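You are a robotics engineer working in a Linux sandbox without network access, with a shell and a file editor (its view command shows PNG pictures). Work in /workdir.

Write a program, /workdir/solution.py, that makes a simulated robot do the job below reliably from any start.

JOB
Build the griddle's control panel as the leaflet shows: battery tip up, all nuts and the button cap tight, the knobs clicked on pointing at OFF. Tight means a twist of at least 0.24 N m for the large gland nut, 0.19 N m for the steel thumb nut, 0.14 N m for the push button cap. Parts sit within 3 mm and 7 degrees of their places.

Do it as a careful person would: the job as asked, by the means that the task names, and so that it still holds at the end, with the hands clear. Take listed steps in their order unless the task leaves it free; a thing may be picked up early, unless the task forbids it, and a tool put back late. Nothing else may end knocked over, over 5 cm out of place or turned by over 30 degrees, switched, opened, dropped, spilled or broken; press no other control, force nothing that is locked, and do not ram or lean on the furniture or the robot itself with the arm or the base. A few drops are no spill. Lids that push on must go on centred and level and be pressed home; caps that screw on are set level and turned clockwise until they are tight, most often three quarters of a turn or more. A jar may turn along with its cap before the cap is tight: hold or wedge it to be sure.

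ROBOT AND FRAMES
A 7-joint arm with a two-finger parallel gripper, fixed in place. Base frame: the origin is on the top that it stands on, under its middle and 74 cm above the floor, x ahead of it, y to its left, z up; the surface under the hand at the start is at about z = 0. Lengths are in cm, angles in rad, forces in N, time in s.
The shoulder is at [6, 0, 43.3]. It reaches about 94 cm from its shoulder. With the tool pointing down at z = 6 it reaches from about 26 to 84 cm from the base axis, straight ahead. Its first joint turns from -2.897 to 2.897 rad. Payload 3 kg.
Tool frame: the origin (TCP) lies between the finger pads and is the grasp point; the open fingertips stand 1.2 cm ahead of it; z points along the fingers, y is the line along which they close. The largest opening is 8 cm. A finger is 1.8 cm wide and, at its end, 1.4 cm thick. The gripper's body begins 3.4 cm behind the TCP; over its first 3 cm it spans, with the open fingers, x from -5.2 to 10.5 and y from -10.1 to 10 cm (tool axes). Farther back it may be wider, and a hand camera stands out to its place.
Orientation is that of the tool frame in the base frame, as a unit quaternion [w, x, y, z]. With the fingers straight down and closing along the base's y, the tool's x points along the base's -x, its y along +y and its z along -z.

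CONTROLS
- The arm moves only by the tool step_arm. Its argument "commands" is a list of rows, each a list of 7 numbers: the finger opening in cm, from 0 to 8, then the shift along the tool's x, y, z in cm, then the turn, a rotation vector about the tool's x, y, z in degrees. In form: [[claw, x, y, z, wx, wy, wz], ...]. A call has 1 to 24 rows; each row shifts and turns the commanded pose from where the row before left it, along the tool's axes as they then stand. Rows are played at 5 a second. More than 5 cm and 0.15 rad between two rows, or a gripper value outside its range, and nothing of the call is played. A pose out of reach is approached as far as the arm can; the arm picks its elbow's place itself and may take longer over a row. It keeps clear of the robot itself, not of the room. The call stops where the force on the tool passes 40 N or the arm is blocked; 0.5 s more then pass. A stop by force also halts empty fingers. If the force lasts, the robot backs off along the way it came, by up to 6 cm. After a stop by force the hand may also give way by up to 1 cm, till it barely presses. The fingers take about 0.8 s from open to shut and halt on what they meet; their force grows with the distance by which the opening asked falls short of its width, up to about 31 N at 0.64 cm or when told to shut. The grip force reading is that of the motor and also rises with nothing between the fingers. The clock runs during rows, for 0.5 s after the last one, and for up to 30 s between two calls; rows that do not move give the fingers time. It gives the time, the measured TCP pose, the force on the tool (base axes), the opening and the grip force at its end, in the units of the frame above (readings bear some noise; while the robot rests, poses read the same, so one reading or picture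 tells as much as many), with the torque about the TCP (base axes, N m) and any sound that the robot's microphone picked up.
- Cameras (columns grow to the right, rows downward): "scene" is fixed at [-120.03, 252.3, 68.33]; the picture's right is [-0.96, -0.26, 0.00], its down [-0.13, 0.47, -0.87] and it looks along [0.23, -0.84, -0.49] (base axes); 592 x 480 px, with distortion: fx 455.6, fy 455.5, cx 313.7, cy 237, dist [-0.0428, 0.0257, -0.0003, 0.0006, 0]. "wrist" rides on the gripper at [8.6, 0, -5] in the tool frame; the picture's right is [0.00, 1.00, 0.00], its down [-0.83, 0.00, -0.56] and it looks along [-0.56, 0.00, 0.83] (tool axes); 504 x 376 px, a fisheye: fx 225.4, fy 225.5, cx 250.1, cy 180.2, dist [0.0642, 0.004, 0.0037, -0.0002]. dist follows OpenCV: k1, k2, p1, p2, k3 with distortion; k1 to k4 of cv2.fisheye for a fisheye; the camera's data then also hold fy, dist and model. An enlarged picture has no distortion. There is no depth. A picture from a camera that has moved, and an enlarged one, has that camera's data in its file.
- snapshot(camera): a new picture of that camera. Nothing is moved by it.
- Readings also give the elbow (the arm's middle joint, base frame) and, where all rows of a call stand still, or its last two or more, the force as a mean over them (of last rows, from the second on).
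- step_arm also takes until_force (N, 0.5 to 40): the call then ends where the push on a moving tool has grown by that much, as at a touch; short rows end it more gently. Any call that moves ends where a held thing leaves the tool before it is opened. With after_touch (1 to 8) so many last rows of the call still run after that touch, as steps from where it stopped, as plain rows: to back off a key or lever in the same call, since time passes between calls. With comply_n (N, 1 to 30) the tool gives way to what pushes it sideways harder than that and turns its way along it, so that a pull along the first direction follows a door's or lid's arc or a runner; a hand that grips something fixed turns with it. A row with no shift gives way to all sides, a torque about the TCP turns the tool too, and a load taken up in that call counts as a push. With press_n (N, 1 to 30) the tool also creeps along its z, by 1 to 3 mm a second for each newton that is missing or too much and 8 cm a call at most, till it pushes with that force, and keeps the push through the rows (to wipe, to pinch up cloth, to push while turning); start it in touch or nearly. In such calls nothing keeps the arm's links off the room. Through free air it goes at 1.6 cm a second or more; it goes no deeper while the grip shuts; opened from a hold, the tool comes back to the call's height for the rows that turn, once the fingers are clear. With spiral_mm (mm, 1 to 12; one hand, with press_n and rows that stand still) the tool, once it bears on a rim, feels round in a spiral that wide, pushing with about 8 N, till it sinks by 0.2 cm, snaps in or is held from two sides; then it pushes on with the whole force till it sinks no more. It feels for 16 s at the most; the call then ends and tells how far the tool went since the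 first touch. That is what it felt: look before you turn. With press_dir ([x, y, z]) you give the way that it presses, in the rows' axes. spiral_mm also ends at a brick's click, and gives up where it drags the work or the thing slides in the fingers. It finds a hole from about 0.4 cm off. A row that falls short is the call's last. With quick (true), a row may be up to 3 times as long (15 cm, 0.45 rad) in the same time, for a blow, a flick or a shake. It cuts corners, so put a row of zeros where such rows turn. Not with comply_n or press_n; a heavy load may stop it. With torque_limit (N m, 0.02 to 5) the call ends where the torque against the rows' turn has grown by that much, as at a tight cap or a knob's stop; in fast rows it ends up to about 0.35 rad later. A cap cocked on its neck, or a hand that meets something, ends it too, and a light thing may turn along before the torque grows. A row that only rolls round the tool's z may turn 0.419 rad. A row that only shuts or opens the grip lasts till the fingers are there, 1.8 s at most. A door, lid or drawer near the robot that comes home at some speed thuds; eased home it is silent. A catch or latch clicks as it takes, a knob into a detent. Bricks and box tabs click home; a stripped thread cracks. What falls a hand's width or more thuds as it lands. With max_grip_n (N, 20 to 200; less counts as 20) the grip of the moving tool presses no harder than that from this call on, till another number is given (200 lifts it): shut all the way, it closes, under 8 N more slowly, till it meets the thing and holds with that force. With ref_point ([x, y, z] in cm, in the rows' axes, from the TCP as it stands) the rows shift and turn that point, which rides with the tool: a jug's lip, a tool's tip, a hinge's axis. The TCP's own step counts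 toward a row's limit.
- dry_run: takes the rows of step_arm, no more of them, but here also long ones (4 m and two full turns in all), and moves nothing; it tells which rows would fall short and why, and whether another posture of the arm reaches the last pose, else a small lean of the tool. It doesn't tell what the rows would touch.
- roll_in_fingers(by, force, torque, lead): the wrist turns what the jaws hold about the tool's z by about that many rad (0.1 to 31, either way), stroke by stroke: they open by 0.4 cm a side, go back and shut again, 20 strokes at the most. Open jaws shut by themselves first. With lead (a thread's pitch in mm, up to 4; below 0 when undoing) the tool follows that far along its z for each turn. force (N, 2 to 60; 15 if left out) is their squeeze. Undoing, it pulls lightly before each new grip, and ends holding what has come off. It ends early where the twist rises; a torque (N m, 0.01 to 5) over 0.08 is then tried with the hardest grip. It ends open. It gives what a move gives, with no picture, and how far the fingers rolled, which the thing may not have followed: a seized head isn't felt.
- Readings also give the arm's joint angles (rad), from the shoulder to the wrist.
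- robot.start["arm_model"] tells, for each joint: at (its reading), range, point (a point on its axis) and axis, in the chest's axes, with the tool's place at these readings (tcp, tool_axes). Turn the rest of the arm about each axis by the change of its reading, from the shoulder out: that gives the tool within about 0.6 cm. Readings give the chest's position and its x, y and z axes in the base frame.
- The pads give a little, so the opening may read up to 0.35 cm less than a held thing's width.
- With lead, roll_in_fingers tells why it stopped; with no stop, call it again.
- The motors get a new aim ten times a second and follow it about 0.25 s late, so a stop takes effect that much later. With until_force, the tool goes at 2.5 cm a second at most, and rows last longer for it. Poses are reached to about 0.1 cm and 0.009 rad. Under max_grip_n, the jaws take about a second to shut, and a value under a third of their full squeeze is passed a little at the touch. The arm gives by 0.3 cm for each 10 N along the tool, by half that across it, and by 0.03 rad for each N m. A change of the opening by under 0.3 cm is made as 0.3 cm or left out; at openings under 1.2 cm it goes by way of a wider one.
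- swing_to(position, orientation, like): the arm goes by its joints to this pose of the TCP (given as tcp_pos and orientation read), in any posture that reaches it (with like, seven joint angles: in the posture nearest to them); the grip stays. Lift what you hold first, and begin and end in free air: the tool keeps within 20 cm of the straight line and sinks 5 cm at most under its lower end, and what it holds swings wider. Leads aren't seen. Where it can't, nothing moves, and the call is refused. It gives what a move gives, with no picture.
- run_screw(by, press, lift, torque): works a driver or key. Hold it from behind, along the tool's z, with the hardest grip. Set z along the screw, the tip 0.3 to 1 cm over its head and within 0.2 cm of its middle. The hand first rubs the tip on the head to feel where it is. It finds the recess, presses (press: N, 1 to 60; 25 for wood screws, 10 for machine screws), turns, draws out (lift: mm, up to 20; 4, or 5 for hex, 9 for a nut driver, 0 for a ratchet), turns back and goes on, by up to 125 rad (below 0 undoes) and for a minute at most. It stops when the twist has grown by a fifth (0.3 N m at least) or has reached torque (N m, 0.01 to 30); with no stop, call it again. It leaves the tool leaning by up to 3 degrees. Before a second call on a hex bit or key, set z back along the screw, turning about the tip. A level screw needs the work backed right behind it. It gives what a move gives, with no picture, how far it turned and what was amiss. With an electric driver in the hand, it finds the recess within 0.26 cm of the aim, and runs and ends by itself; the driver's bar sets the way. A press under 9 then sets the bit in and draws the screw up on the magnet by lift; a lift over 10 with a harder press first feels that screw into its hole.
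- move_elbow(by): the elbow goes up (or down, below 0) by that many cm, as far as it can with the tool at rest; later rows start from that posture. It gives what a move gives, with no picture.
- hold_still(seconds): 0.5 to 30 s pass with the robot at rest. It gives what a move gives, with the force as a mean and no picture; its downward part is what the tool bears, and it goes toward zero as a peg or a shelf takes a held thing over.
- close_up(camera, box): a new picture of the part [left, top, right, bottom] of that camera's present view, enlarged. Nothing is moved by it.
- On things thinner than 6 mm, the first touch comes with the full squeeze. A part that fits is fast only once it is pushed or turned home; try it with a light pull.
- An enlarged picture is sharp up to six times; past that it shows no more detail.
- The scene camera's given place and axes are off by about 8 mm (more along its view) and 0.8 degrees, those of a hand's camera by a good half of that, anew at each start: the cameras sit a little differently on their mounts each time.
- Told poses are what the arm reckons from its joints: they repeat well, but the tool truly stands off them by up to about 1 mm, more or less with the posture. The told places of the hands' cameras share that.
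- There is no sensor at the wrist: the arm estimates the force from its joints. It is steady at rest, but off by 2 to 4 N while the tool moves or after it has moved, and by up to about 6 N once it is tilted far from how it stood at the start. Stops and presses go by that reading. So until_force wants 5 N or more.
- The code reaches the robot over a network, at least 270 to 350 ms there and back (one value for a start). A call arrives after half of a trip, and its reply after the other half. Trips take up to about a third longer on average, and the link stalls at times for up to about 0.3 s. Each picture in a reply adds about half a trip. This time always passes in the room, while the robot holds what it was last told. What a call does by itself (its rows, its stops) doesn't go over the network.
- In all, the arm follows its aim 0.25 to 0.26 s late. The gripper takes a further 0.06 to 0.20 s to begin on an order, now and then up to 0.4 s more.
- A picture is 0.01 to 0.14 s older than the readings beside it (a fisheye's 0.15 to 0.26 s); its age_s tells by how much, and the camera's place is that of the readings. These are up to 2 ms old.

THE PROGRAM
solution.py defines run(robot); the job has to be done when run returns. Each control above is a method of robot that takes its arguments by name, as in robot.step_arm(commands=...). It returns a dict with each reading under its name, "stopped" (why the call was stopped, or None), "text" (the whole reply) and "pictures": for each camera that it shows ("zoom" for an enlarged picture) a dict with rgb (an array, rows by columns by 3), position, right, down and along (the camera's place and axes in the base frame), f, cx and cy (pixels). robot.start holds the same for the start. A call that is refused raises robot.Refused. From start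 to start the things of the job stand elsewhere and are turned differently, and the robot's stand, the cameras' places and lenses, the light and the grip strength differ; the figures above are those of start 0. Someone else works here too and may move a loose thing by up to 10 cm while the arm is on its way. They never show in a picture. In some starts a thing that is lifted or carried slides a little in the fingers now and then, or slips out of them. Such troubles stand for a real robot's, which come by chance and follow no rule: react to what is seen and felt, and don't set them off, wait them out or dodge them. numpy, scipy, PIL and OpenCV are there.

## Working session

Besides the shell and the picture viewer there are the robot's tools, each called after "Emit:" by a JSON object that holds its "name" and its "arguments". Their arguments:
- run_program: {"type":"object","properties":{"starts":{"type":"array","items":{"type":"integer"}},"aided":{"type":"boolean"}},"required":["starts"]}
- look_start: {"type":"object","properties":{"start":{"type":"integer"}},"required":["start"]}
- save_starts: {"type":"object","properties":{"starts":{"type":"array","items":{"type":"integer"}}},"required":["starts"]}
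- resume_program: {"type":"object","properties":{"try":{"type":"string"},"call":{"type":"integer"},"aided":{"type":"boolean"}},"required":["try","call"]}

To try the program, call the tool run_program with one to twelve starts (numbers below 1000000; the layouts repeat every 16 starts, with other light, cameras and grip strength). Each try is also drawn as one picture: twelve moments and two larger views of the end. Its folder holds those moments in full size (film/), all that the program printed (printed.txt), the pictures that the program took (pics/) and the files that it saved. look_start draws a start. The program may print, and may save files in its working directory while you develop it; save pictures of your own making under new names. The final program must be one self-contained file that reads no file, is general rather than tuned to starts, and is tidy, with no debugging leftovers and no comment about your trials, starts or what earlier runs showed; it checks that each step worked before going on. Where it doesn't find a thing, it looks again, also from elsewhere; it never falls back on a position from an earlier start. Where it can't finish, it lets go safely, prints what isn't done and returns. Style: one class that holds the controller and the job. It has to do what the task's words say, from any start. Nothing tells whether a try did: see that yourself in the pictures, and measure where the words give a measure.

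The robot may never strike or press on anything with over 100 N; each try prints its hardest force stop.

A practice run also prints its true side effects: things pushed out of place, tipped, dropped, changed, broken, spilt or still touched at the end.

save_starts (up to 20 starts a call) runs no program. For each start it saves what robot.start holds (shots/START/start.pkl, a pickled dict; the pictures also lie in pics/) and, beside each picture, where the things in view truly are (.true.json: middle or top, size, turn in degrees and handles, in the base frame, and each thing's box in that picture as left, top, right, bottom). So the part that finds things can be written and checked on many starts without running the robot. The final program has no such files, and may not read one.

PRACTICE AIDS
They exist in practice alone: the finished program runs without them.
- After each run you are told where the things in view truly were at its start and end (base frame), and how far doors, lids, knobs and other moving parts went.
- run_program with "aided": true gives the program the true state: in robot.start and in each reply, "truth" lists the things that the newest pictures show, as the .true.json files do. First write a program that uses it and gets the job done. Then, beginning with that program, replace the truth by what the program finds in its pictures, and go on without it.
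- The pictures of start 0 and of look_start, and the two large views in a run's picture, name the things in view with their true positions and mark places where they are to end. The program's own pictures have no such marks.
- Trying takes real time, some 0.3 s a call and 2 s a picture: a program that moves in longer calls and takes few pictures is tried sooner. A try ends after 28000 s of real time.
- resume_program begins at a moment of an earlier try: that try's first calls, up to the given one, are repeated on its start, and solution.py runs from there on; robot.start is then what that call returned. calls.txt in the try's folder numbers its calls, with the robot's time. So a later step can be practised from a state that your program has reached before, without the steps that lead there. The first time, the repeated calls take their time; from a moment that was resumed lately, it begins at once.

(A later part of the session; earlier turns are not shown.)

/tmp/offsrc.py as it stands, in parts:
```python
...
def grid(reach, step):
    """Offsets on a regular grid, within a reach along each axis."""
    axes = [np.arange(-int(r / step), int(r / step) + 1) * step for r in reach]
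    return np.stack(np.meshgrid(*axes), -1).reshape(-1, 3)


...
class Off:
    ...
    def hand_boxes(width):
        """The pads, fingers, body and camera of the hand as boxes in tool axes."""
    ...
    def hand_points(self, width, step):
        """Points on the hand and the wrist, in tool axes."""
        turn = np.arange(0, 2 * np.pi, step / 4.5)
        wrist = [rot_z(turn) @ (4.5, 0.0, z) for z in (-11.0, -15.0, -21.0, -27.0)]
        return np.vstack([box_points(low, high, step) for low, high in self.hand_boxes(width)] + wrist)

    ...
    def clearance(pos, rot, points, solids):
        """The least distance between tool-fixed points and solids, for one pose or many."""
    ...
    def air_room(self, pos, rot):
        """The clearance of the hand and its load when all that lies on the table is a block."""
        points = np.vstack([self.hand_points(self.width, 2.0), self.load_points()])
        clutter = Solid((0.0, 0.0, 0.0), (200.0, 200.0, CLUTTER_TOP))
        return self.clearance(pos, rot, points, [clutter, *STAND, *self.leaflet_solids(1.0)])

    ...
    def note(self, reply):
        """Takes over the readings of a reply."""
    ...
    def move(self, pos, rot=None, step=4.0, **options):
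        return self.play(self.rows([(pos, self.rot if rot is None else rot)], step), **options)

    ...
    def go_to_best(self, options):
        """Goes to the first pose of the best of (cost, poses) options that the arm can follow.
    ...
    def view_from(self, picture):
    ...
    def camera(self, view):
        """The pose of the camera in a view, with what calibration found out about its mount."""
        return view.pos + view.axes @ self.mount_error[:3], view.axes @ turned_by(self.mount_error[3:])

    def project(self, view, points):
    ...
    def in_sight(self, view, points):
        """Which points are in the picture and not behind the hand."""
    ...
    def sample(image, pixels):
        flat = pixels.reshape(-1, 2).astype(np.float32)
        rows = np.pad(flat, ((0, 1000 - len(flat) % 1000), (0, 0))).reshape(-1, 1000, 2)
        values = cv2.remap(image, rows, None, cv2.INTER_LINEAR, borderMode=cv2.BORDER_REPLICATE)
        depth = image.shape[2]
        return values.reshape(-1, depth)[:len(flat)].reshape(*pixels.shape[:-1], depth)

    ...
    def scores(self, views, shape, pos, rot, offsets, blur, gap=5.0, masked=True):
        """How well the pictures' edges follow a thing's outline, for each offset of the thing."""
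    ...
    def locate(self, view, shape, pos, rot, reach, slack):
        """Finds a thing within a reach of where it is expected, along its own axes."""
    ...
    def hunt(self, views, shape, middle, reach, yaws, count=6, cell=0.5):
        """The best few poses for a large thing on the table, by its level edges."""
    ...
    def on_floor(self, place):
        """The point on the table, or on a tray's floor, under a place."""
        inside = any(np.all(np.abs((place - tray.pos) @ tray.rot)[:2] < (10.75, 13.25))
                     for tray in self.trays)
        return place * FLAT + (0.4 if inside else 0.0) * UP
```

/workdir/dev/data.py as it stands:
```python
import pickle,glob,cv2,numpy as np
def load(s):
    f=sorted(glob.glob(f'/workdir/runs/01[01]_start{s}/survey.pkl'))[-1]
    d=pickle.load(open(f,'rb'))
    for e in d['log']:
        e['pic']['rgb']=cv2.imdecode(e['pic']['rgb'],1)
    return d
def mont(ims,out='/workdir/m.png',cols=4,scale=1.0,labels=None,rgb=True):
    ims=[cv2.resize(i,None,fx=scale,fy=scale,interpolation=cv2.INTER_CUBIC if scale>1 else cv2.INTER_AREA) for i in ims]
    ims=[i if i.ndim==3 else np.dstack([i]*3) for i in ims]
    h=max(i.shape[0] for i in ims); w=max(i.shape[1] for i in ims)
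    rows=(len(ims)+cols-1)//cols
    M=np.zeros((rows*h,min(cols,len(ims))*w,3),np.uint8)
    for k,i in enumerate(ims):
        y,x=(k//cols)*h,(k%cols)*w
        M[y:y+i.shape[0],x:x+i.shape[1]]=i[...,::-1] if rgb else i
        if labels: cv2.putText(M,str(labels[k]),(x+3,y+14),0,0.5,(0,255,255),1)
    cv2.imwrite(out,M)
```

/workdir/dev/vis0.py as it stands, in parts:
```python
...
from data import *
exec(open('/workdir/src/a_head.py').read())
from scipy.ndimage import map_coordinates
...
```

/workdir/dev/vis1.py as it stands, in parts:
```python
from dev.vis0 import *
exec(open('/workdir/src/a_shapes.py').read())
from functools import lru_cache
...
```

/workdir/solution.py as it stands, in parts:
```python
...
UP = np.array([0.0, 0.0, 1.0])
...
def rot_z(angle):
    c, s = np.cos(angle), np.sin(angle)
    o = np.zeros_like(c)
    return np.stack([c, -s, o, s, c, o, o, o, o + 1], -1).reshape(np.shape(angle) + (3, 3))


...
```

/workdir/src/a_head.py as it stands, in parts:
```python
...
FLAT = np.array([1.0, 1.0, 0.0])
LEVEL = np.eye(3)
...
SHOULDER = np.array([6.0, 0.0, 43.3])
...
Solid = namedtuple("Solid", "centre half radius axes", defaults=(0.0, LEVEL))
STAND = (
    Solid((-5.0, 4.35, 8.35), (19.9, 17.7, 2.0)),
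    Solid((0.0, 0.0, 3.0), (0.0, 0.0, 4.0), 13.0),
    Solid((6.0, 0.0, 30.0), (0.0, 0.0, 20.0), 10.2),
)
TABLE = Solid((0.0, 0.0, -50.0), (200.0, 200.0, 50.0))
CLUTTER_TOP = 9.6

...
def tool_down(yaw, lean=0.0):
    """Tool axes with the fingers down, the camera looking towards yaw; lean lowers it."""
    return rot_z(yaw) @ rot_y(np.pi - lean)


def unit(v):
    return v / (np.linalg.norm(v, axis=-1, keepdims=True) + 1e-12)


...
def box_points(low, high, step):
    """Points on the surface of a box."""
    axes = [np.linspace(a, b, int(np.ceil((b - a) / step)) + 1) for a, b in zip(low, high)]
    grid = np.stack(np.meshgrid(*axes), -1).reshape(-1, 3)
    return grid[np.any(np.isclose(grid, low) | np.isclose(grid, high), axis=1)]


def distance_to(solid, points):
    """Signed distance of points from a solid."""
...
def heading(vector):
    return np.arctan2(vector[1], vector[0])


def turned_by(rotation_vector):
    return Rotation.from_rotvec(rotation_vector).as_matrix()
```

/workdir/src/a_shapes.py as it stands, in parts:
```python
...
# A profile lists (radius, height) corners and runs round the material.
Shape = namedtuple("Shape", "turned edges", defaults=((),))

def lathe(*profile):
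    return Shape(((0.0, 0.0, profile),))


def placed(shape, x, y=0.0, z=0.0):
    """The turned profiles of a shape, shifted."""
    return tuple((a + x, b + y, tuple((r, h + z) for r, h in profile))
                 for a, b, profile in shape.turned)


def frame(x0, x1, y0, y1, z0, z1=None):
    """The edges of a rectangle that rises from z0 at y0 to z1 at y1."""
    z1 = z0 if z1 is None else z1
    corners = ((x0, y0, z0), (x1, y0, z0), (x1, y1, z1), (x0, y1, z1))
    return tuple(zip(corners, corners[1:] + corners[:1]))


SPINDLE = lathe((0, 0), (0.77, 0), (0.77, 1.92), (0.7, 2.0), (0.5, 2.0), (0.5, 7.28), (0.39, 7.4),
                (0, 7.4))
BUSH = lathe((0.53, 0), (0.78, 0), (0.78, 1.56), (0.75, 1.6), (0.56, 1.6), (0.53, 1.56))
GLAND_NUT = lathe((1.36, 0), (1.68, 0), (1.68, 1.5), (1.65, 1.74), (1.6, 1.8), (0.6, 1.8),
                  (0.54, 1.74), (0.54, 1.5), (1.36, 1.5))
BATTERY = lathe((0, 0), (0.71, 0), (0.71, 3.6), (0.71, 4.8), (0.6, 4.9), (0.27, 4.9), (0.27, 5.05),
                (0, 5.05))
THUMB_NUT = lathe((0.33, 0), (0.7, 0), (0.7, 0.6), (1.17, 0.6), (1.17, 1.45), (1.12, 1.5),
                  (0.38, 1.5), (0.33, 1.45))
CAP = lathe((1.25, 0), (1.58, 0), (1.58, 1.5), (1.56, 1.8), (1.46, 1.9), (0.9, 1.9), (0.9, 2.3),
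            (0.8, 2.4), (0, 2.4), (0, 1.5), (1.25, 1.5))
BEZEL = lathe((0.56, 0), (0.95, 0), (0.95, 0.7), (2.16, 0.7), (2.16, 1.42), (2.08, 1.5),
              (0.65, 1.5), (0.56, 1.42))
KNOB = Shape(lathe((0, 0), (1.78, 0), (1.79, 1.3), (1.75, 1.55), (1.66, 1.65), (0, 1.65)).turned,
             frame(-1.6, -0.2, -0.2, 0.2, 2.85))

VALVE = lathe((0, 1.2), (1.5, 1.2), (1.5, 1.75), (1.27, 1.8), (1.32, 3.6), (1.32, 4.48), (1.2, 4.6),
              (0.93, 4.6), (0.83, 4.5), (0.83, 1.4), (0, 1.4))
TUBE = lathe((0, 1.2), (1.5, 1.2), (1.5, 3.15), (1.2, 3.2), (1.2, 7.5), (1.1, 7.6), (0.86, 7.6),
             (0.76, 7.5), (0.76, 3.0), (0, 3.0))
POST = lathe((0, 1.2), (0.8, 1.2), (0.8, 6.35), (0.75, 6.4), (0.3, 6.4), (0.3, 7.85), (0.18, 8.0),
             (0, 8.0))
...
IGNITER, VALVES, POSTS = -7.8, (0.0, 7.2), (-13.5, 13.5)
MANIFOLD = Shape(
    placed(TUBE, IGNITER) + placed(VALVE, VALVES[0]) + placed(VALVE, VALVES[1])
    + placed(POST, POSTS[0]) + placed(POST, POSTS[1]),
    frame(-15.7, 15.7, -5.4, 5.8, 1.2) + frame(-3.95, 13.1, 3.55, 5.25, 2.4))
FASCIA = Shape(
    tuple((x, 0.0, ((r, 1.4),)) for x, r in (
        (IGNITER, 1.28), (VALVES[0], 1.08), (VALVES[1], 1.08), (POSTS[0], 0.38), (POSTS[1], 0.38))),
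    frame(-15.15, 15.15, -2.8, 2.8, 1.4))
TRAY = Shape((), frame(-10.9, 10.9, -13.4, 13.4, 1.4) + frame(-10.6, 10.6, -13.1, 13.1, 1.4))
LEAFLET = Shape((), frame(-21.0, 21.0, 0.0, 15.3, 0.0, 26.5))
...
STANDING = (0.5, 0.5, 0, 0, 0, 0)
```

View /workdir/m.png

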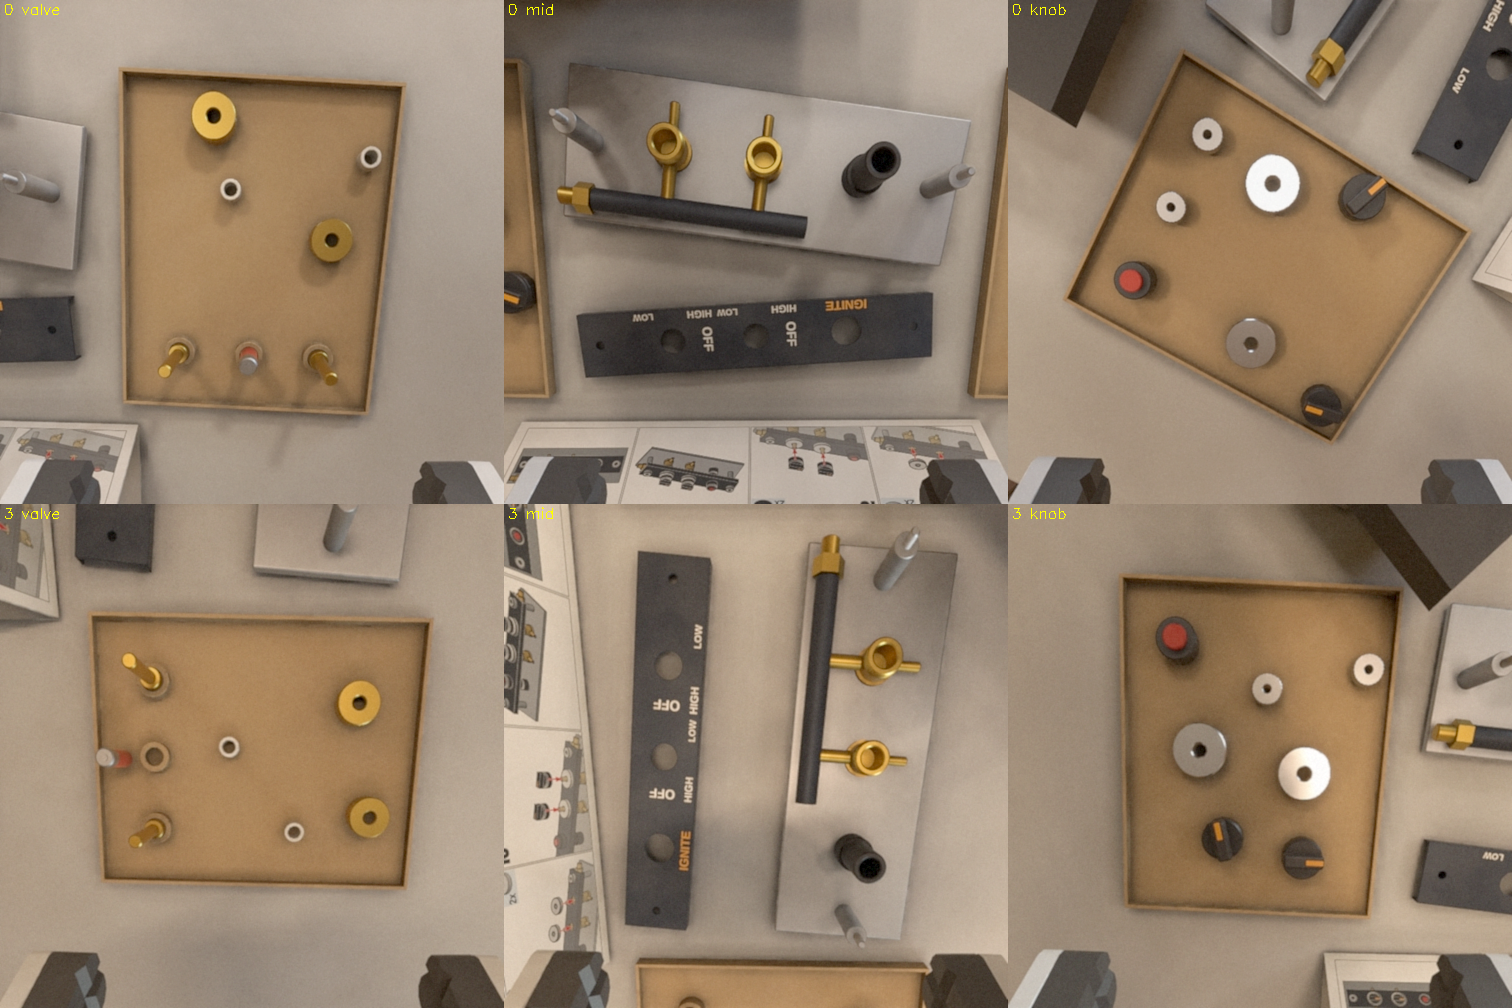

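```bash
cd /workdir; grep -n "arm_model" -A3 solution.py | head -20; cat > t.py <<'E'
from dev.off import *
for s in (0,3,5,6,9,12):
    a=mk(s); out=[]
    tr=a.T['valve part tray'][0]; c=np.array(tr['centre'])*FLAT+0.4*UP; R=rot_z(np.radians(tr['yaw']))
    P=c+grid((9,11,0),1.0)@R.T
    for e in a.d['log']:
        v=vw(a,e); ok=a.in_sight(v,P)
        if ok.sum()>25: out.append((e['tag'][:10],np.median(a.sample(v.log,a.project(v,P[ok])),0).round(2).tolist()))
    print(s,[(t,[round(x,2) for x in c]) for t,c in out])
E
python t.py; head -c 1500 runs/011_start0/calls.txt; python - <<'E'
import pickle
d=pickle.load(open('/workdir/shots/0/start.pkl','rb')); print(d.keys()); print(d['arm_model']['range'] if isinstance(d['arm_model'],dict) else d['arm_model'][0]); print({k:v for k,v in d['pictures']['wrist'].items() if k!='rgb'})
E
```

```text
76:        self.robot=robot; self.limits=np.array(robot.start['arm_model']['range']); self.claw=8.0
77-        self.note(robot.start)
78-    def load_points(self): return np.zeros((0,3))
79-    def leaflet_solids(self,m): return []
0 [('wide', [4.87, 4.58, 4.16]), ('wide', [4.99, 4.7, 4.28]), ('wide', [4.89, 4.6, 4.17]), ('valve', [4.99, 4.68, 4.26]), ('man-13.4', [5.13, 4.85, 4.43]), ('white seal', [4.8, 4.5, 4.08]), ('large glan', [4.9, 4.6, 4.17]), ('brass valv', [4.82, 4.52, 4.09]), ('red ignite', [4.92, 4.6, 4.19]), ('white seal', [5.11, 4.81, 4.39]), ('large glan', [4.93, 4.65, 4.23]), ('brass valv', [4.95, 4.64, 4.21])]
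1 1.5 s step_arm
2 3.3 s swing_to
3 3.6 s snapshot
4 6.1 s swing_to
5 6.5 s snapshot
6 8.9 s swing_to
7 9.3 s snapshot
8 11.9 s swing_to
9 12.2 s snapshot
10 14.6 s swing_to
11 15.0 s close_up
12 17.9 s swing_to
13 18.3 s close_up
14 20.6 s swing_to
15 21.0 s close_up
16 26.1 s swing_to
17 26.4 s close_up
18 29.2 s swing_to
19 29.5 s close_up
20 37.1 s swing_to
21 37.4 s close_up
22 40.3 s swing_to
23 40.6 s close_up
24 43.6 s swing_to
25 44.0 s close_up
26 46.8 s swing_to
27 47.1 s close_up
28 53.9 s swing_to
29 54.2 s close_up
30 57.0 s swing_to
31 59.6 s swing_to
32 60.0 s close_up
33 62.2 s swing_to
34 62.6 s close_up
35 64.5 s swing_to
36 64.8 s close_up
37 68.0 s swing_to
38 70.8 s swing_to
39 71.2 s close_up
40 73.9 s swing_to
41 74.2 s close_up
42 75.8 s swing_to
43 76.1 s close_up
44 77.7 s swing_to
45 78.0 s close_up
46 79.6 s swing_to
47 79.9 s close_up
48 81.8 s swing_to
49 82.1 s close_up
50 83.7 s swing_to
51 84.0 s close_up
52 86.0 s swing_to
53 86.3 s close_up
54 89.3 s swing_to
55 92.0 s swing_to
56 92.4 s close_up
57 94.9 s swing_to
58 95.2 s close_up
59 97.0 s swing_to
60 97.4 s close_up
61 99.4 s swing_to
62 99.7 s close_up
63 102.7 s swing_to
64 103.0 s close_up
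65 105.3 s swing_to
66 107.1 s swing_to
67 107.4 s close_up
68 112.1 s swing_to
69 112.4 s close_up
dict_keys(['stopped', 'text', 'time', 'tcp_pos', 'orientation', 'contact_force', 'wrist_torque', 'width', 'grasp_force', 'joint angles', 'elbow', 'chest position', 'chest axes', 'pictures', 'arm_model'])
[[-2.86234, 2.86234], [-1.72788, 1.72788], [-2.86234, 2.86234], [0.10472, 3.03687], [-2.86234, 2.86234], [-0.57596, 3.12414], [-3.64774, 2.07694]]
{'position': array([39.53, 28.61, 36.04]), 'right': array([ 0.0015,  1.    , -0.    ]), 'down': array([ 0.8271, -0.0012,  0.562 ]), 'along': array([ 5.620e-01, -8.000e-04, -8.271e-01]), 'f': 225.4, 'cx': 250.1, 'cy': 180.2, 'fy': 225.5, 'dist': array([ 0.0642,  0.004 ,  0.0037, -0.0002]), 'model': 'fisheye', 'age_s': 0.241}Traceback (most recent call last):
  File "/workdir/t.py", line 4, in <module>
    tr=a.T['valve part tray'][0]; c=np.array(tr['centre'])*FLAT+0.4*UP; R=rot_z(np.radians(tr['yaw']))
       ~~~^^^^^^^^^^^^^^^^^^^
KeyError: 'valve part tray'
```

```bash
cd /workdir; python - <<'E'
import re
p='src/a_head.py'; s=open(p).read()
s=s.replace("CLUTTER_TOP = 9.6","CLUTTER_TOP = 8.8").replace("0), 0))\n\n\n\n","0), 0))\n\n\n")
s=s.replace('''    grid = np.stack(np.meshgrid(*axes), -1).reshape(-1, 3)
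    return grid[np.any(np.isclose(grid, low) | np.isclose(grid, high), axis=1)]''','''    points = np.stack(np.meshgrid(*axes), -1).reshape(-1, 3)
    return points[np.any(np.isclose(points, low) | np.isclose(points, high), axis=1)]''')
s+='''

def cylinder(foot, radius, height, axes=LEVEL):
    return Solid(foot + axes[:, 2] * height / 2, (0.0, 0.0, height / 2), radius, axes)


def block(thing, low, high):
    """A box given by its corners in the frame of a thing."""
    low, high = np.array(low, float), np.array(high, float)
    return Solid(thing.pos + thing.rot @ (low + high) / 2, (high - low) / 2, 0.0, thing.rot)
'''
open(p,'w').write(s)
p='src/a_shapes.py'; s=open(p).read()
s=s.replace('''Shape = namedtuple("Shape", "turned edges", defaults=((),))''','''# What lies under its floor is covered.
Shape = namedtuple("Shape", "turned edges floor", defaults=((), -np.inf))''')
s=s.replace('''KNOB = Shape(lathe((0, 0), (1.78, 0), (1.79, 1.3), (1.75, 1.55), (1.66, 1.65), (0, 1.65)).turned,
             frame(-1.6, -0.2, -0.2, 0.2, 2.85))''','''KNOB = lathe((0, 0), (1.78, 0), (1.79, 1.3), (1.75, 1.55), (1.66, 1.65), (0, 1.65))''')
open(p,'w').write(s)
E
cat > src/a_steps.py <<'E'

# A tint is a range that brightness, redness or blueness keeps to at a (radius, height) on a
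# part. They are logarithms, taken against the trays' cardboard.
Tint = namedtuple("Tint", "radius height channel low high")
BRIGHT, RED, BLUE = range(3)

# A part has a radius where it is held, and heights of the TCP over its foot to hold it at.
Part = namedtuple("Part", "name shape radius height grips least_score tints")
SPINDLE_PART = Part("valve spindle", SPINDLE, 0.5, 7.4, (6.4,), 0.35,
                    (Tint(0.2, 5.5, BLUE, -9, -0.2),))
BUSH_PART = Part("seal bush", BUSH, 0.78, 1.6, (2.0, 2.3), 0.5,
                 (Tint(0.66, 1.6, BRIGHT, 0.1, 9), Tint(0.66, 1.6, BLUE, 0.17, 9)))
GLAND_PART = Part("gland nut", GLAND_NUT, 1.68, 1.8, (2.0, 2.3), 0.6,
                  (Tint(1.1, 1.8, BLUE, -9, 0.18), Tint(0.2, 1.8, BRIGHT, -9, -0.3)))
BATTERY_PART = Part("battery", BATTERY, 0.71, 5.05, (4.6,), 0.33, (Tint(0.7, 2.4, RED, 0.25, 9),))
THUMB_PART = Part("thumb nut", THUMB_NUT, 1.17, 1.5, (1.6, 2.3), 0.62,
                  (Tint(0.75, 1.5, BLUE, 0.15, 9),))
CAP_PART = Part("button cap", CAP, 1.58, 2.4, (1.8, 2.3), 0.55, (Tint(0.5, 2.4, RED, 0.4, 9),))
BEZEL_PART = Part("bezel", BEZEL, 2.16, 1.5, (2.0, 2.3), 0.55, (Tint(1.4, 1.5, BLUE, 0.1, 9),))
KNOB_PART = Part("knob", KNOB, 1.79, 2.85, (1.7, 2.3), 0.45,
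                 (Tint(1.3, 1.65, BRIGHT, -9, -0.2), Tint(1.3, 1.65, BLUE, 0.1, 9)))
FASCIA_PART = Part("fascia", FASCIA, 2.8, 1.4, (1.45,), 0.5, ())
SMALL_PARTS = (CAP_PART, GLAND_PART, BEZEL_PART, THUMB_PART, KNOB_PART, BUSH_PART, SPINDLE_PART,
               BATTERY_PART)

# A step puts a part on the manifold at x. Its foot meets the panel at the height mouth and is
# home at the height seat; a part with a torque is screwed there.
Step = namedtuple("Step", "part x mouth seat torque", defaults=(0.0,))
STEPS = (
    *(Step(SPINDLE_PART, x, 4.6, 1.4) for x in VALVES),
    *(Step(BUSH_PART, x, 8.8, 3.4) for x in VALVES),
    *(Step(GLAND_PART, x, 7.3, 3.4, 0.24) for x in VALVES),
    Step(BATTERY_PART, IGNITER, 7.6, 3.0),
    Step(FASCIA_PART, 0.0, 7.5, 5.2),
    *(Step(THUMB_PART, x, 8.0, 6.6, 0.19) for x in POSTS),
    Step(CAP_PART, IGNITER, 8.0, 6.6, 0.14),
    *(Step(BEZEL_PART, x, 8.8, 5.9) for x in VALVES),
    *(Step(KNOB_PART, x, 8.8, 7.5) for x in VALVES),
)

Loose = namedtuple("Loose", "part pos rot")


class Failure(Exception):
    """A step cannot be finished."""
E
cat > src/b_class.py <<'E'


class PanelBuilder:
    """The arm's controller and the job."""

    def __init__(self, robot):
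        self.robot = robot
        self.limits = np.array(robot.start["arm_model"]["range"], float)
        self.note(robot.start)
        self.claw = 8.0
        self.lens = self.view_from(robot.start["pictures"]["wrist"])
        self.mount_error, self.cardboard = np.zeros(6), np.zeros(3)
        self.panel = self.fascia = self.leaflet = None
        self.trays, self.holders, self.loose, self.done = [], [], [], []
        self.held = None

E
cat > src/e_world.py <<'E'

    # ------------------------------------------------------------------ what stands where

    def leaflet_solids(self, margin):
        if self.leaflet is None:
            return []
        pos, rot, _ = self.leaflet
        board = Solid(pos + rot @ (0.0, 7.65, 13.25), np.add((21.0, 0.3, 15.3), margin), 0.0,
                      rot @ turned_by((-np.pi / 6, 0.0, 0.0)))
        return [board, block(self.leaflet, (-21 - margin, 8, 0), (21 + margin, 19.5 + margin, 14)),
                block(self.leaflet, (-21 - margin, 15, 0), (21 + margin, 19.5 + margin, 26.5))]

    def on_panel(self, x, z=0.0):
        return self.panel.pos + self.panel.rot @ (x, 0.0, z)

    def panel_top(self):
        return max([8.0] + [step.seat + step.part.height for step in self.done])

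    def panel_solids(self, but_at=None):
        """The manifold with what is fitted to it, but for the round things at one place."""
        if self.panel is None:
            return []
        solids = [block(self.panel, (-15.8, -5.5, 0), (16.4, 5.9, 3.5))]
        rounds = [(IGNITER, 0.0, 1.2, 7.6)] + [(x, 0.0, 1.35, 4.6) for x in VALVES]
        rounds += [(x, 0.0, *size) for x in POSTS for size in ((0.8, 6.4), (0.3, 8.0))]
        for step in self.done:
            if step.part is FASCIA_PART:
                solids.append(block(self.panel, (-15.2, -2.85, step.seat), (15.2, 2.85, step.seat + 1.4)))
            else:
                rounds.append((step.x, step.seat, step.part.radius, step.part.height))
        return solids + [cylinder(self.on_panel(x, z), radius, height)
                         for x, z, radius, height in rounds if x != but_at]

    def part_solid(self, thing):
        if thing.part is FASCIA_PART:
            return block(thing, (-15.15, -2.8, 0), (15.15, 2.8, 1.4))
        return cylinder(thing.pos, thing.part.radius, thing.part.height, thing.rot)

    def obstacles(self, but=None, but_at=None):
        solids = [TABLE, *STAND, *self.leaflet_solids(0.5), *self.panel_solids(but_at)]
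        for tray in self.trays:
            solids.append(block(tray, (-10.9, -13.4, 0), (10.9, 13.4, 0.4)))
            for s in (1, -1):
                solids.append(block(tray, (10.75 * s - 0.15, -13.4, 0), (10.75 * s + 0.15, 13.4, 1.4)))
                solids.append(block(tray, (-10.9, 13.25 * s - 0.15, 0), (10.9, 13.25 * s + 0.15, 1.4)))
        solids += [cylinder(place, 1.2, 1.6) for place in self.holders]
        return solids + [self.part_solid(thing) for thing in self.loose if thing is not but]

    def load_points(self):
        """Points round the held part, in tool axes."""
        if self.held is None:
            return np.zeros((0, 3))
        solid = self.part_solid(self.held)
        half = np.add(solid.half, (solid.radius, solid.radius, 0.0))
        return solid.centre + box_points(-half, half, 1.5) @ solid.axes.T

    def hand_room(self, pos, rot, width, solids):
        """The clearance of the hand at poses; its body, which is known less well, counts as larger."""
        fingers = np.vstack([box_points(*box, 0.45) for box in self.hand_boxes(width)[:4]])
        body = self.hand_points(width, 1.0)
        return np.minimum(self.clearance(pos, rot, fingers, solids),
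                          self.clearance(pos, rot, body[body[:, 2] < -3.3], solids) - 0.1)

    def is_hidden(self, eye, point, solids):
        """Whether something stands between an eye and a point."""
        line = np.linspace(eye, point + 1.5 * unit(eye - point), 40)
        return any(distance_to(solid, line).min() < 0.4 for solid in solids)

    def station(self, x):
        """The shape of what stands on the manifold at x, in a frame of its own."""
        turned = placed(TUBE if x == IGNITER else VALVE if x in VALVES else POST, 0.0)
        floor = -np.inf
        for step in self.done:
            if step.part is FASCIA_PART:
                floor = step.seat + 1.45
            elif step.x == x:
                turned += placed(step.part.shape, 0.0, 0.0, step.seat)
        return Shape(turned, (), floor)
E
cat > src/f_look.py <<'E'

    # ------------------------------------------------------------------ looking

    def snapshot(self):
        return self.view_from(self.robot.snapshot(camera="wrist")["pictures"]["wrist"])

    def view_at(self, pos, rot):
        """How the camera stands with the tool at a pose."""
        carry = rot @ self.lens.tool_rot.T
        return self.lens._replace(pos=pos + carry @ (self.lens.pos - self.lens.tool_pos),
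                                  axes=carry @ self.lens.axes, tool_pos=pos, tool_rot=rot)

    def zoom(self, point, half):
        """An enlarged picture of what lies within half of a point."""
        view = self.view_at(self.pos, self.rot)
        sides = point + half * np.vstack([-view.axes.T[:2], view.axes.T[:2]])
        left, top, right, bottom = self.project(view, sides)
        size = np.array(view.rgb.shape[1::-1])
        low = np.clip((left[0], top[1]), 0, size - 40)
        high = np.clip((right[0] + 1, bottom[1] + 1), low + 40, size)
        reply = self.robot.close_up(camera="wrist", box=[int(v) for v in (*low, *high)])
        return self.view_from(reply["pictures"]["zoom"])

    def go_look(self, point, distance, aside=(0.0, 0.0, 0.0)):
        """Brings the camera over a point, or to one side of that; tells whether it got there."""
        options, screens = [], [*STAND, *self.leaflet_solids(0.0)]
        for yaw in heading(point - SHOULDER) + np.arange(12) * np.pi / 6:
            for lean in (-0.4, -0.2, 0.0, 0.2):
                rot = tool_down(yaw, lean)
                ray = rot @ (-np.sin(0.4), 0.0, np.cos(0.4))
                eye = point - distance * ray + aside
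                pos = eye - self.view_at(np.zeros(3), rot).pos
                if self.air_room(pos, rot) > 1.0:
                    options.append((2 * abs(lean + 0.4) + 3 * self.is_hidden(eye, point, screens),
                                    [(pos, rot)]))
        return self.go_to_best(options) is not None

    def look_round(self, turn=0.0):
        """Pictures of the whole table from high up."""
        self.move(self.pos * FLAT + 45.0 * UP)
        views, bearings = [], np.array([0.95, 0.15, -0.65, -1.45]) + turn
        for bearing in bearings[::1 if self.pos[1] > 0 else -1]:
            pos = SHOULDER * FLAT + rot_z(bearing) @ (40.0, 0.0, 46.0)
            if self.go_to_best([(0.0, [(pos, tool_down(bearing, -0.35))])]):
                views.append(self.snapshot())
        return views

    def survey(self):
        """Finds the manifold, the leaflet, the trays and the fascia."""
        middle, half_round = np.array([40.0, 0.0, 0.0]), np.radians(np.arange(0, 180, 4))
        full_round, views = np.r_[half_round, half_round + np.pi], []
        for turn in (0.0, 0.4, -0.3):
            views += self.look_round(turn)
            self.panel = self.hunt(views, MANIFOLD, middle, 65, full_round)[0]
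            facing = heading(self.panel.rot[:, 0]) + np.radians(np.arange(-40, 41, 4))
            self.leaflet = self.hunt(views, LEAFLET, self.panel.pos + 22 * self.panel.rot[:, 1], 20, facing)[0]
            self.trays = []
            for tray in self.hunt(views, TRAY, middle, 65, half_round):
                if tray.score > 0.5 and all(np.linalg.norm(tray.pos - t.pos) > 20 for t in self.trays):
                    self.trays = (self.trays + [tray])[:2]
            fascia = self.hunt(views, FASCIA, self.panel.pos, 30, half_round)[0]
            self.loose = [Loose(FASCIA_PART, fascia.pos, fascia.rot)]
            if self.panel.score > 0.35 and self.leaflet.score > 0.4 and len(self.trays) == 2:
                return
        raise Failure("the manifold, the leaflet and the trays were not all found")

    def check_panel(self):
        """Looks at the manifold from above and follows it if it has been moved."""
        middle = self.on_panel(0.0, 4.0)
        if not self.go_look(middle, 30.0):
            return False
        view = self.zoom(middle, 19.0)
        seen = self.locate(view, MANIFOLD, *self.panel[:2], (2.5, 2.5, 0), (2, 2, 0, 0, 0, 0.1))
        if seen.score < 0.4:
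            yaws = heading(self.panel.rot[:, 0]) + np.radians(np.arange(-60, 61, 3))
            seen = self.hunt([view, self.snapshot()], MANIFOLD, self.panel.pos, 15, yaws)[0]
        if seen.score > 0.33:
            self.panel = seen
        return seen.score > 0.33

    def calibrate(self):
        """Finds how the camera sits on its mount, from several looks at the first valve."""
        valve, rays = self.on_panel(VALVES[0]), []
        bearing = heading(valve - SHOULDER)
        for turn, height, ahead, aside in ((0.0, 13, 0, 0), (1.3, 13, 0, 0), (2.6, 13, 0, 0),
                                           (2.6, 13, 3, -5), (2.6, 20, 0, 0), (3.9, 13, 0, 0),
                                           (5.1, 13, -4, 4), (5.1, 20, -6, 0)):
            rot = tool_down(bearing + turn)
            pos = valve + height * UP + rot @ (ahead, aside, 0)
            if self.air_room(pos, rot) > 0.5 and self.go_to_best([(0.0, [(pos, rot)])]):
                view = self.zoom(valve + 4 * UP, 4.0)
                eye, axes = self.camera(view)
                seen = max((self.locate(view, VALVE, valve + depth * unit(valve - eye), LEVEL,
                                        (1.3, 1.3, 0), (0.5, 0.5, 0.5, 0, 0, 0))
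                            for depth in (-1.0, -0.5, 0.0, 0.5, 1.0)), key=lambda s: s.score)
                if seen.score > 0.3:
                    rays.append((view, (seen.pos + 4.6 * UP - eye) @ axes))

        def misses(guess):
            self.mount_error, found = guess[:6], [guess[:3] / 0.4, guess[3:6] / 0.008]
            for view, ray in rays:
                eye, axes = self.camera(view)
                due = (np.r_[guess[6:], 4.6] - eye) @ axes
                found += [np.cross(unit(ray), due) / 0.03, [(np.linalg.norm(due) - np.linalg.norm(ray)) / 0.15]]
            return np.concatenate(found)

        result = least_squares(misses, np.r_[self.mount_error, valve[:2]], loss="soft_l1")
        self.mount_error = result.x[:6]
        return len(rays) >= 3 and np.median(np.abs(result.fun[6:])) < 1.0

    def has_tints(self, view, part, places):
        """At which places the picture has a part's colours."""
        if "tints" not in view.fields:
            red, green, blue = np.moveaxis(cv2.GaussianBlur(view.log, (0, 0), 0.7) - self.cardboard, 2, 0)
            view.fields["tints"] = np.dstack([green - np.median(green), red - green, blue - green])
        near_side = rot_z(heading(self.camera(view)[0] - places.mean(0)) + np.linspace(-1, 1, 5))
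        fits = np.ones(len(places), bool)
        for tint in part.tints:
            pixels = self.project(view, places[:, None] + near_side @ (tint.radius, 0.0, tint.height))
            value = np.median(self.sample(view.fields["tints"], pixels)[..., tint.channel], axis=1)
            fits &= (tint.low < value) & (value < tint.high)
        return fits

    def spot(self, view, part, middle, reach):
        """The places round a point where a picture shows an upright part."""
        eye = self.camera(view)[0]
        offsets = grid((3.0, 3.0, 0), 1.7 * np.linalg.norm(eye - middle) / view.focal[0])
        marks, places = [np.zeros(1)], [np.zeros((1, 3))]
        for cell in middle * FLAT + 0.3 * UP + grid((reach + 2.9, reach + 2.9, 0), 6.0):
            likely = offsets[self.in_sight(view, cell + offsets) & self.has_tints(view, part, cell + offsets)]
            if len(likely):
                marks.append(self.scores([view], part.shape, cell, LEVEL, likely, 1.0, masked=False))
                places.append(cell + likely)
        marks, places, found = np.concatenate(marks), np.vstack(places), []
        screens = [*STAND, *self.leaflet_solids(0.0), *self.panel_solids()]
        for _ in range(8):
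            if marks.max() < 0.6 * part.least_score:
                break
            place = places[marks.argmax()]
            marks[np.linalg.norm(places - place, axis=1) < 1.3] = 0.0
            seen = self.locate(view, part.shape, self.on_floor(place), LEVEL, (0.4, 0.4, 0), STANDING)
            if (seen.score > part.least_score and self.has_tints(view, part, seen.pos[None])[0]
                    and not self.is_hidden(eye, seen.pos + part.height * UP, screens)):
                found.append(seen)
        return sorted(found, key=lambda sighting: -sighting.score)

    def missing(self, part):
        """How many of a part are neither fitted, held nor known to lie somewhere."""
        known = [thing for thing in (*self.done, *self.loose, self.held) if thing and thing.part is part]
        return sum(step.part is part for step in STEPS) - len(known)

    def take_stock(self, view, middle):
        """Brings the places of the loose parts up to date with a picture."""
        for thing in list(self.loose):
            if thing.part is not FASCIA_PART and self.in_sight(view, thing.pos + grid((2, 2, 0), 2.0)).all():
                self.forget(thing)
                seen = self.locate(view, thing.part.shape, thing.pos, thing.rot, (0.4, 0.4, 0), STANDING)
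                if seen.score > thing.part.least_score:
                    self.loose.append(thing._replace(pos=seen.pos))
        for part in SMALL_PARTS:
            for seen in self.spot(view, part, middle, 20.0) if self.missing(part) > 0 else ():
                if self.missing(part) > 0 and all(
                        distance_to(self.part_solid(thing), seen.pos + 0.5 * UP) > part.radius - 0.5
                        for thing in self.loose):
                    self.loose.append(Loose(part, seen.pos, seen.rot))

    def forget(self, thing):
        self.loose = [other for other in self.loose if other is not thing]

    def check_tray(self, index, aside=(0.0, 0.0, 0.0)):
        """Looks at a tray from above and notes what lies in and round it."""
        tray = self.trays[index]
        if not self.go_look(tray.pos, 36.0, aside):
            return
        view = self.zoom(tray.pos, 19.0)
        seen = self.locate(view, TRAY, tray.pos, tray.rot, (2.0, 2.0, 0), (2, 2, 0, 0, 0, 0.1))
        if seen.score < 0.6:
            yaws = heading(tray.rot[:, 0]) + np.radians(np.arange(-45, 46, 3))
            seen = self.hunt([view, self.snapshot()], TRAY, tray.pos, 15, yaws)[0]
        if seen.score > 0.5:
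            self.trays[index] = tray = seen
            floor = tray.pos + 0.4 * UP + grid((9, 11, 0), 1.0) @ tray.rot.T
            self.cardboard = np.median(self.sample(view.log, self.project(view, floor)), axis=0)
            for y in (8.5, -8.5):
                row = [tray.pos + tray.rot @ (x, y, 0.0) for x in (-6.0, 0.0, 6.0)]
        self.take_stock(view, tray.pos)
E
python - <<'E'
import sys; sys.path.insert(0,'/workdir/dev')
from data import *
for s in (0,1,6):
    d=load(s)
    for t in d['truth']:
        if 'tray' in t['name'] or 'spindle' in t['name']: print(s,t['name'],t['centre'],t['size'],t['yaw'])
E
```

```text
0 brass valve spindle [38.0, 51.0, 4.1] [1.6, 1.6, 7.4] -90.0
0 brass valve spindle [38.0, 39.0, 4.1] [1.6, 1.6, 7.4] -90.0
0 valve part tray [29.5, 45.0, 0.8] [22.0, 27.0, 1.6] -90.0
0 knob tray [30.0, -14.7, 0.7] [22.0, 27.0, 1.4] -90.0
0 burner tray [20.5, -17.0, -14.4] [26.0, 33.0, 2.2] -90.0
0 camp grill plate tray [20.5, 47.5, -14.4] [27.0, 33.0, 2.2] -90.0
1 brass valve spindle [38.0, 61.0, 4.1] [1.6, 1.6, 7.4] -90.0
1 brass valve spindle [38.0, 49.0, 4.1] [1.6, 1.6, 7.4] -90.0
1 knob tray [29.5, -5.0, 0.7] [22.0, 27.0, 1.4] -90.0
1 valve part tray [29.5, 55.0, 0.8] [22.0, 27.0, 1.6] -90.0
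1 burner tray [20.5, -7.0, -14.4] [26.0, 33.0, 2.2] -90.0
1 camp grill plate tray [20.5, 57.5, -14.4] [27.0, 33.0, 2.2] -90.0
1 roller tray [20.5, -5.0, -27.3] [23.0, 28.0, 1.4] -90.0
6 brass valve spindle [76.0, -38.0, 4.1] [1.6, 1.6, 7.4] -180.0
6 brass valve spindle [64.0, -38.0, 4.1] [1.6, 1.6, 7.4] -180.0
6 valve part tray [70.0, -29.5, 0.8] [22.0, 27.0, 1.6] -180.0
6 knob tray [10.1, -28.3, 0.7] [22.0, 27.0, 1.4] 174.0
6 burner tray [8.0, -20.5, -14.4] [26.0, 33.0, 2.2] 180.0
```

```bash
cd /workdir; python - <<'E'
import sys; sys.path.insert(0,'/workdir/dev')
from data import *
def rz(a): return np.array([[np.cos(a),-np.sin(a),0],[np.sin(a),np.cos(a),0],[0,0,1]])
for s in range(14):
    d=load(s); T={}
    for t in d['truth']: T.setdefault(t['name'],[]).append(t)
    m=T['gas manifold'][0]; R=rz(np.radians(m['yaw'])); c=np.array(m['centre'])
    print(s,m['centre'],m['yaw'],end=' | ')
    for n in T:
        if 'tray' in n and T[n][0]['centre'][2]>0 or 'fascia' in n or 'leaflet' in n: print(n[:12],((T[n][0]['centre']-c)@R)[:2].round(1),(T[n][0]['yaw']-m['yaw']+180)%360-180,end='; ')
    print([((t['centre']-c)@R)[:2].round(0).tolist() for t in T['brass valve spindle']])
E
```

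```text
0 [24.1, 14.9, 4.0] -96.0 | black fascia [-1.  13.6] 11.0; control pane [-2.7 31.2] 7.0; valve part t [-30.5   2.2] 6.0; knob tray [28.8  9. ] 6.0; [[-37.0, 10.0], [-25.0, 11.0]]
1 [24.1, 25.6, 4.0] -80.0 | black fascia [ 2.9 12.9] -12.0; knob tray [31.1  0. ] -10.0; control pane [ 4.2 32.1] -9.0; valve part t [-28.   10.4] -10.0; [[-32.0, 20.0], [-21.0, 18.0]]
2 [37.7, 4.9, 4.0] -154.0 | black fascia [-7. 15.] 22.0; valve part t [-30.3  -3.8] 19.0; [[-39.0, 2.0], [-27.0, 6.0]]
3 [30.9, -2.3, 4.0] -139.0 | black fascia [-1.3 16.2] -1.0; [[-37.0, 12.0], [-25.0, 13.0]]
4 [30.3, -2.3, 4.0] -138.0 | black fascia [-0.  17.8] 3.0; valve part t [-30.5   4.8] 3.0; [[-37.0, 13.0], [-25.0, 14.0]]
5 [32.4, -2.3, 4.0] -137.0 | black fascia [-1.  14.9] 5.0; control pane [ 1.5 31.4] 1.0; valve part t [-29.    4.8] 2.0; [[-35.0, 13.0], [-23.0, 13.0]]
6 [40.5, -23.7, 4.0] 179.0 | black fascia [ 0.1 15.5] -5.0; valve part t [-29.6   5.3] 1.0; knob tray [30.3  5.1] -5.0; control pane [ 3.3 32.1] 2.0; [[-36.0, 14.0], [-24.0, 14.0]]
7 [26.0, -6.6, 4.0] -134.0 | black fascia [ 1.1 16. ] 1.0; [[-37.0, 16.0], [-25.0, 15.0]]
8 [25.4, 14.5, 4.0] -94.0 | black fascia [-0. 13.] -2.0; knob tray [29.1  6.1] 4.0; control pane [-2.6 30. ] 4.0; valve part t [-32.2   2.4] 1.0; [[-38.0, 11.0], [-26.0, 11.0]]
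9 [38.5, 6.0, 4.0] -135.0 | black fascia [ 0.1 15.7] -1.0; [[-35.0, 15.0], [-23.0, 15.0]]
10 [24.7, -10.1, 4.0] -90.0 | black fascia [ 0.3 14.2] 6.0; control pane [-0.1 30.8] 0.0; [[-38.0, 14.0], [-26.0, 14.0]]
11 [25.2, 19.0, 4.0] -90.0 | black fascia [-0.5 11.7] 2.0; knob tray [29.   4.3] 0.0; control pane [-0.6 30.9] -2.0; valve part t [-31.    4.3] 0.0; [[-37.0, 13.0], [-25.0, 13.0]]
12 [31.2, -2.3, 4.0] -134.0 | black fascia [ 0.1 17. ] -1.0; control pane [ 1.  32.4] -3.0; valve part t [-29.7   6.4] -1.0; knob tray [29.9  3.7] 1.0; [[-36.0, 15.0], [-24.0, 15.0]]
13 [23.5, 11.6, 4.0] -90.0 | black fascia [ 0.7 16.3] 2.0; knob tray [30.3  6.4] -2.0; control pane [11.  32.2] -1.0; valve part t [-28.4   6. ] 0.0; [[-34.0, 15.0], [-22.0, 15.0]]
```

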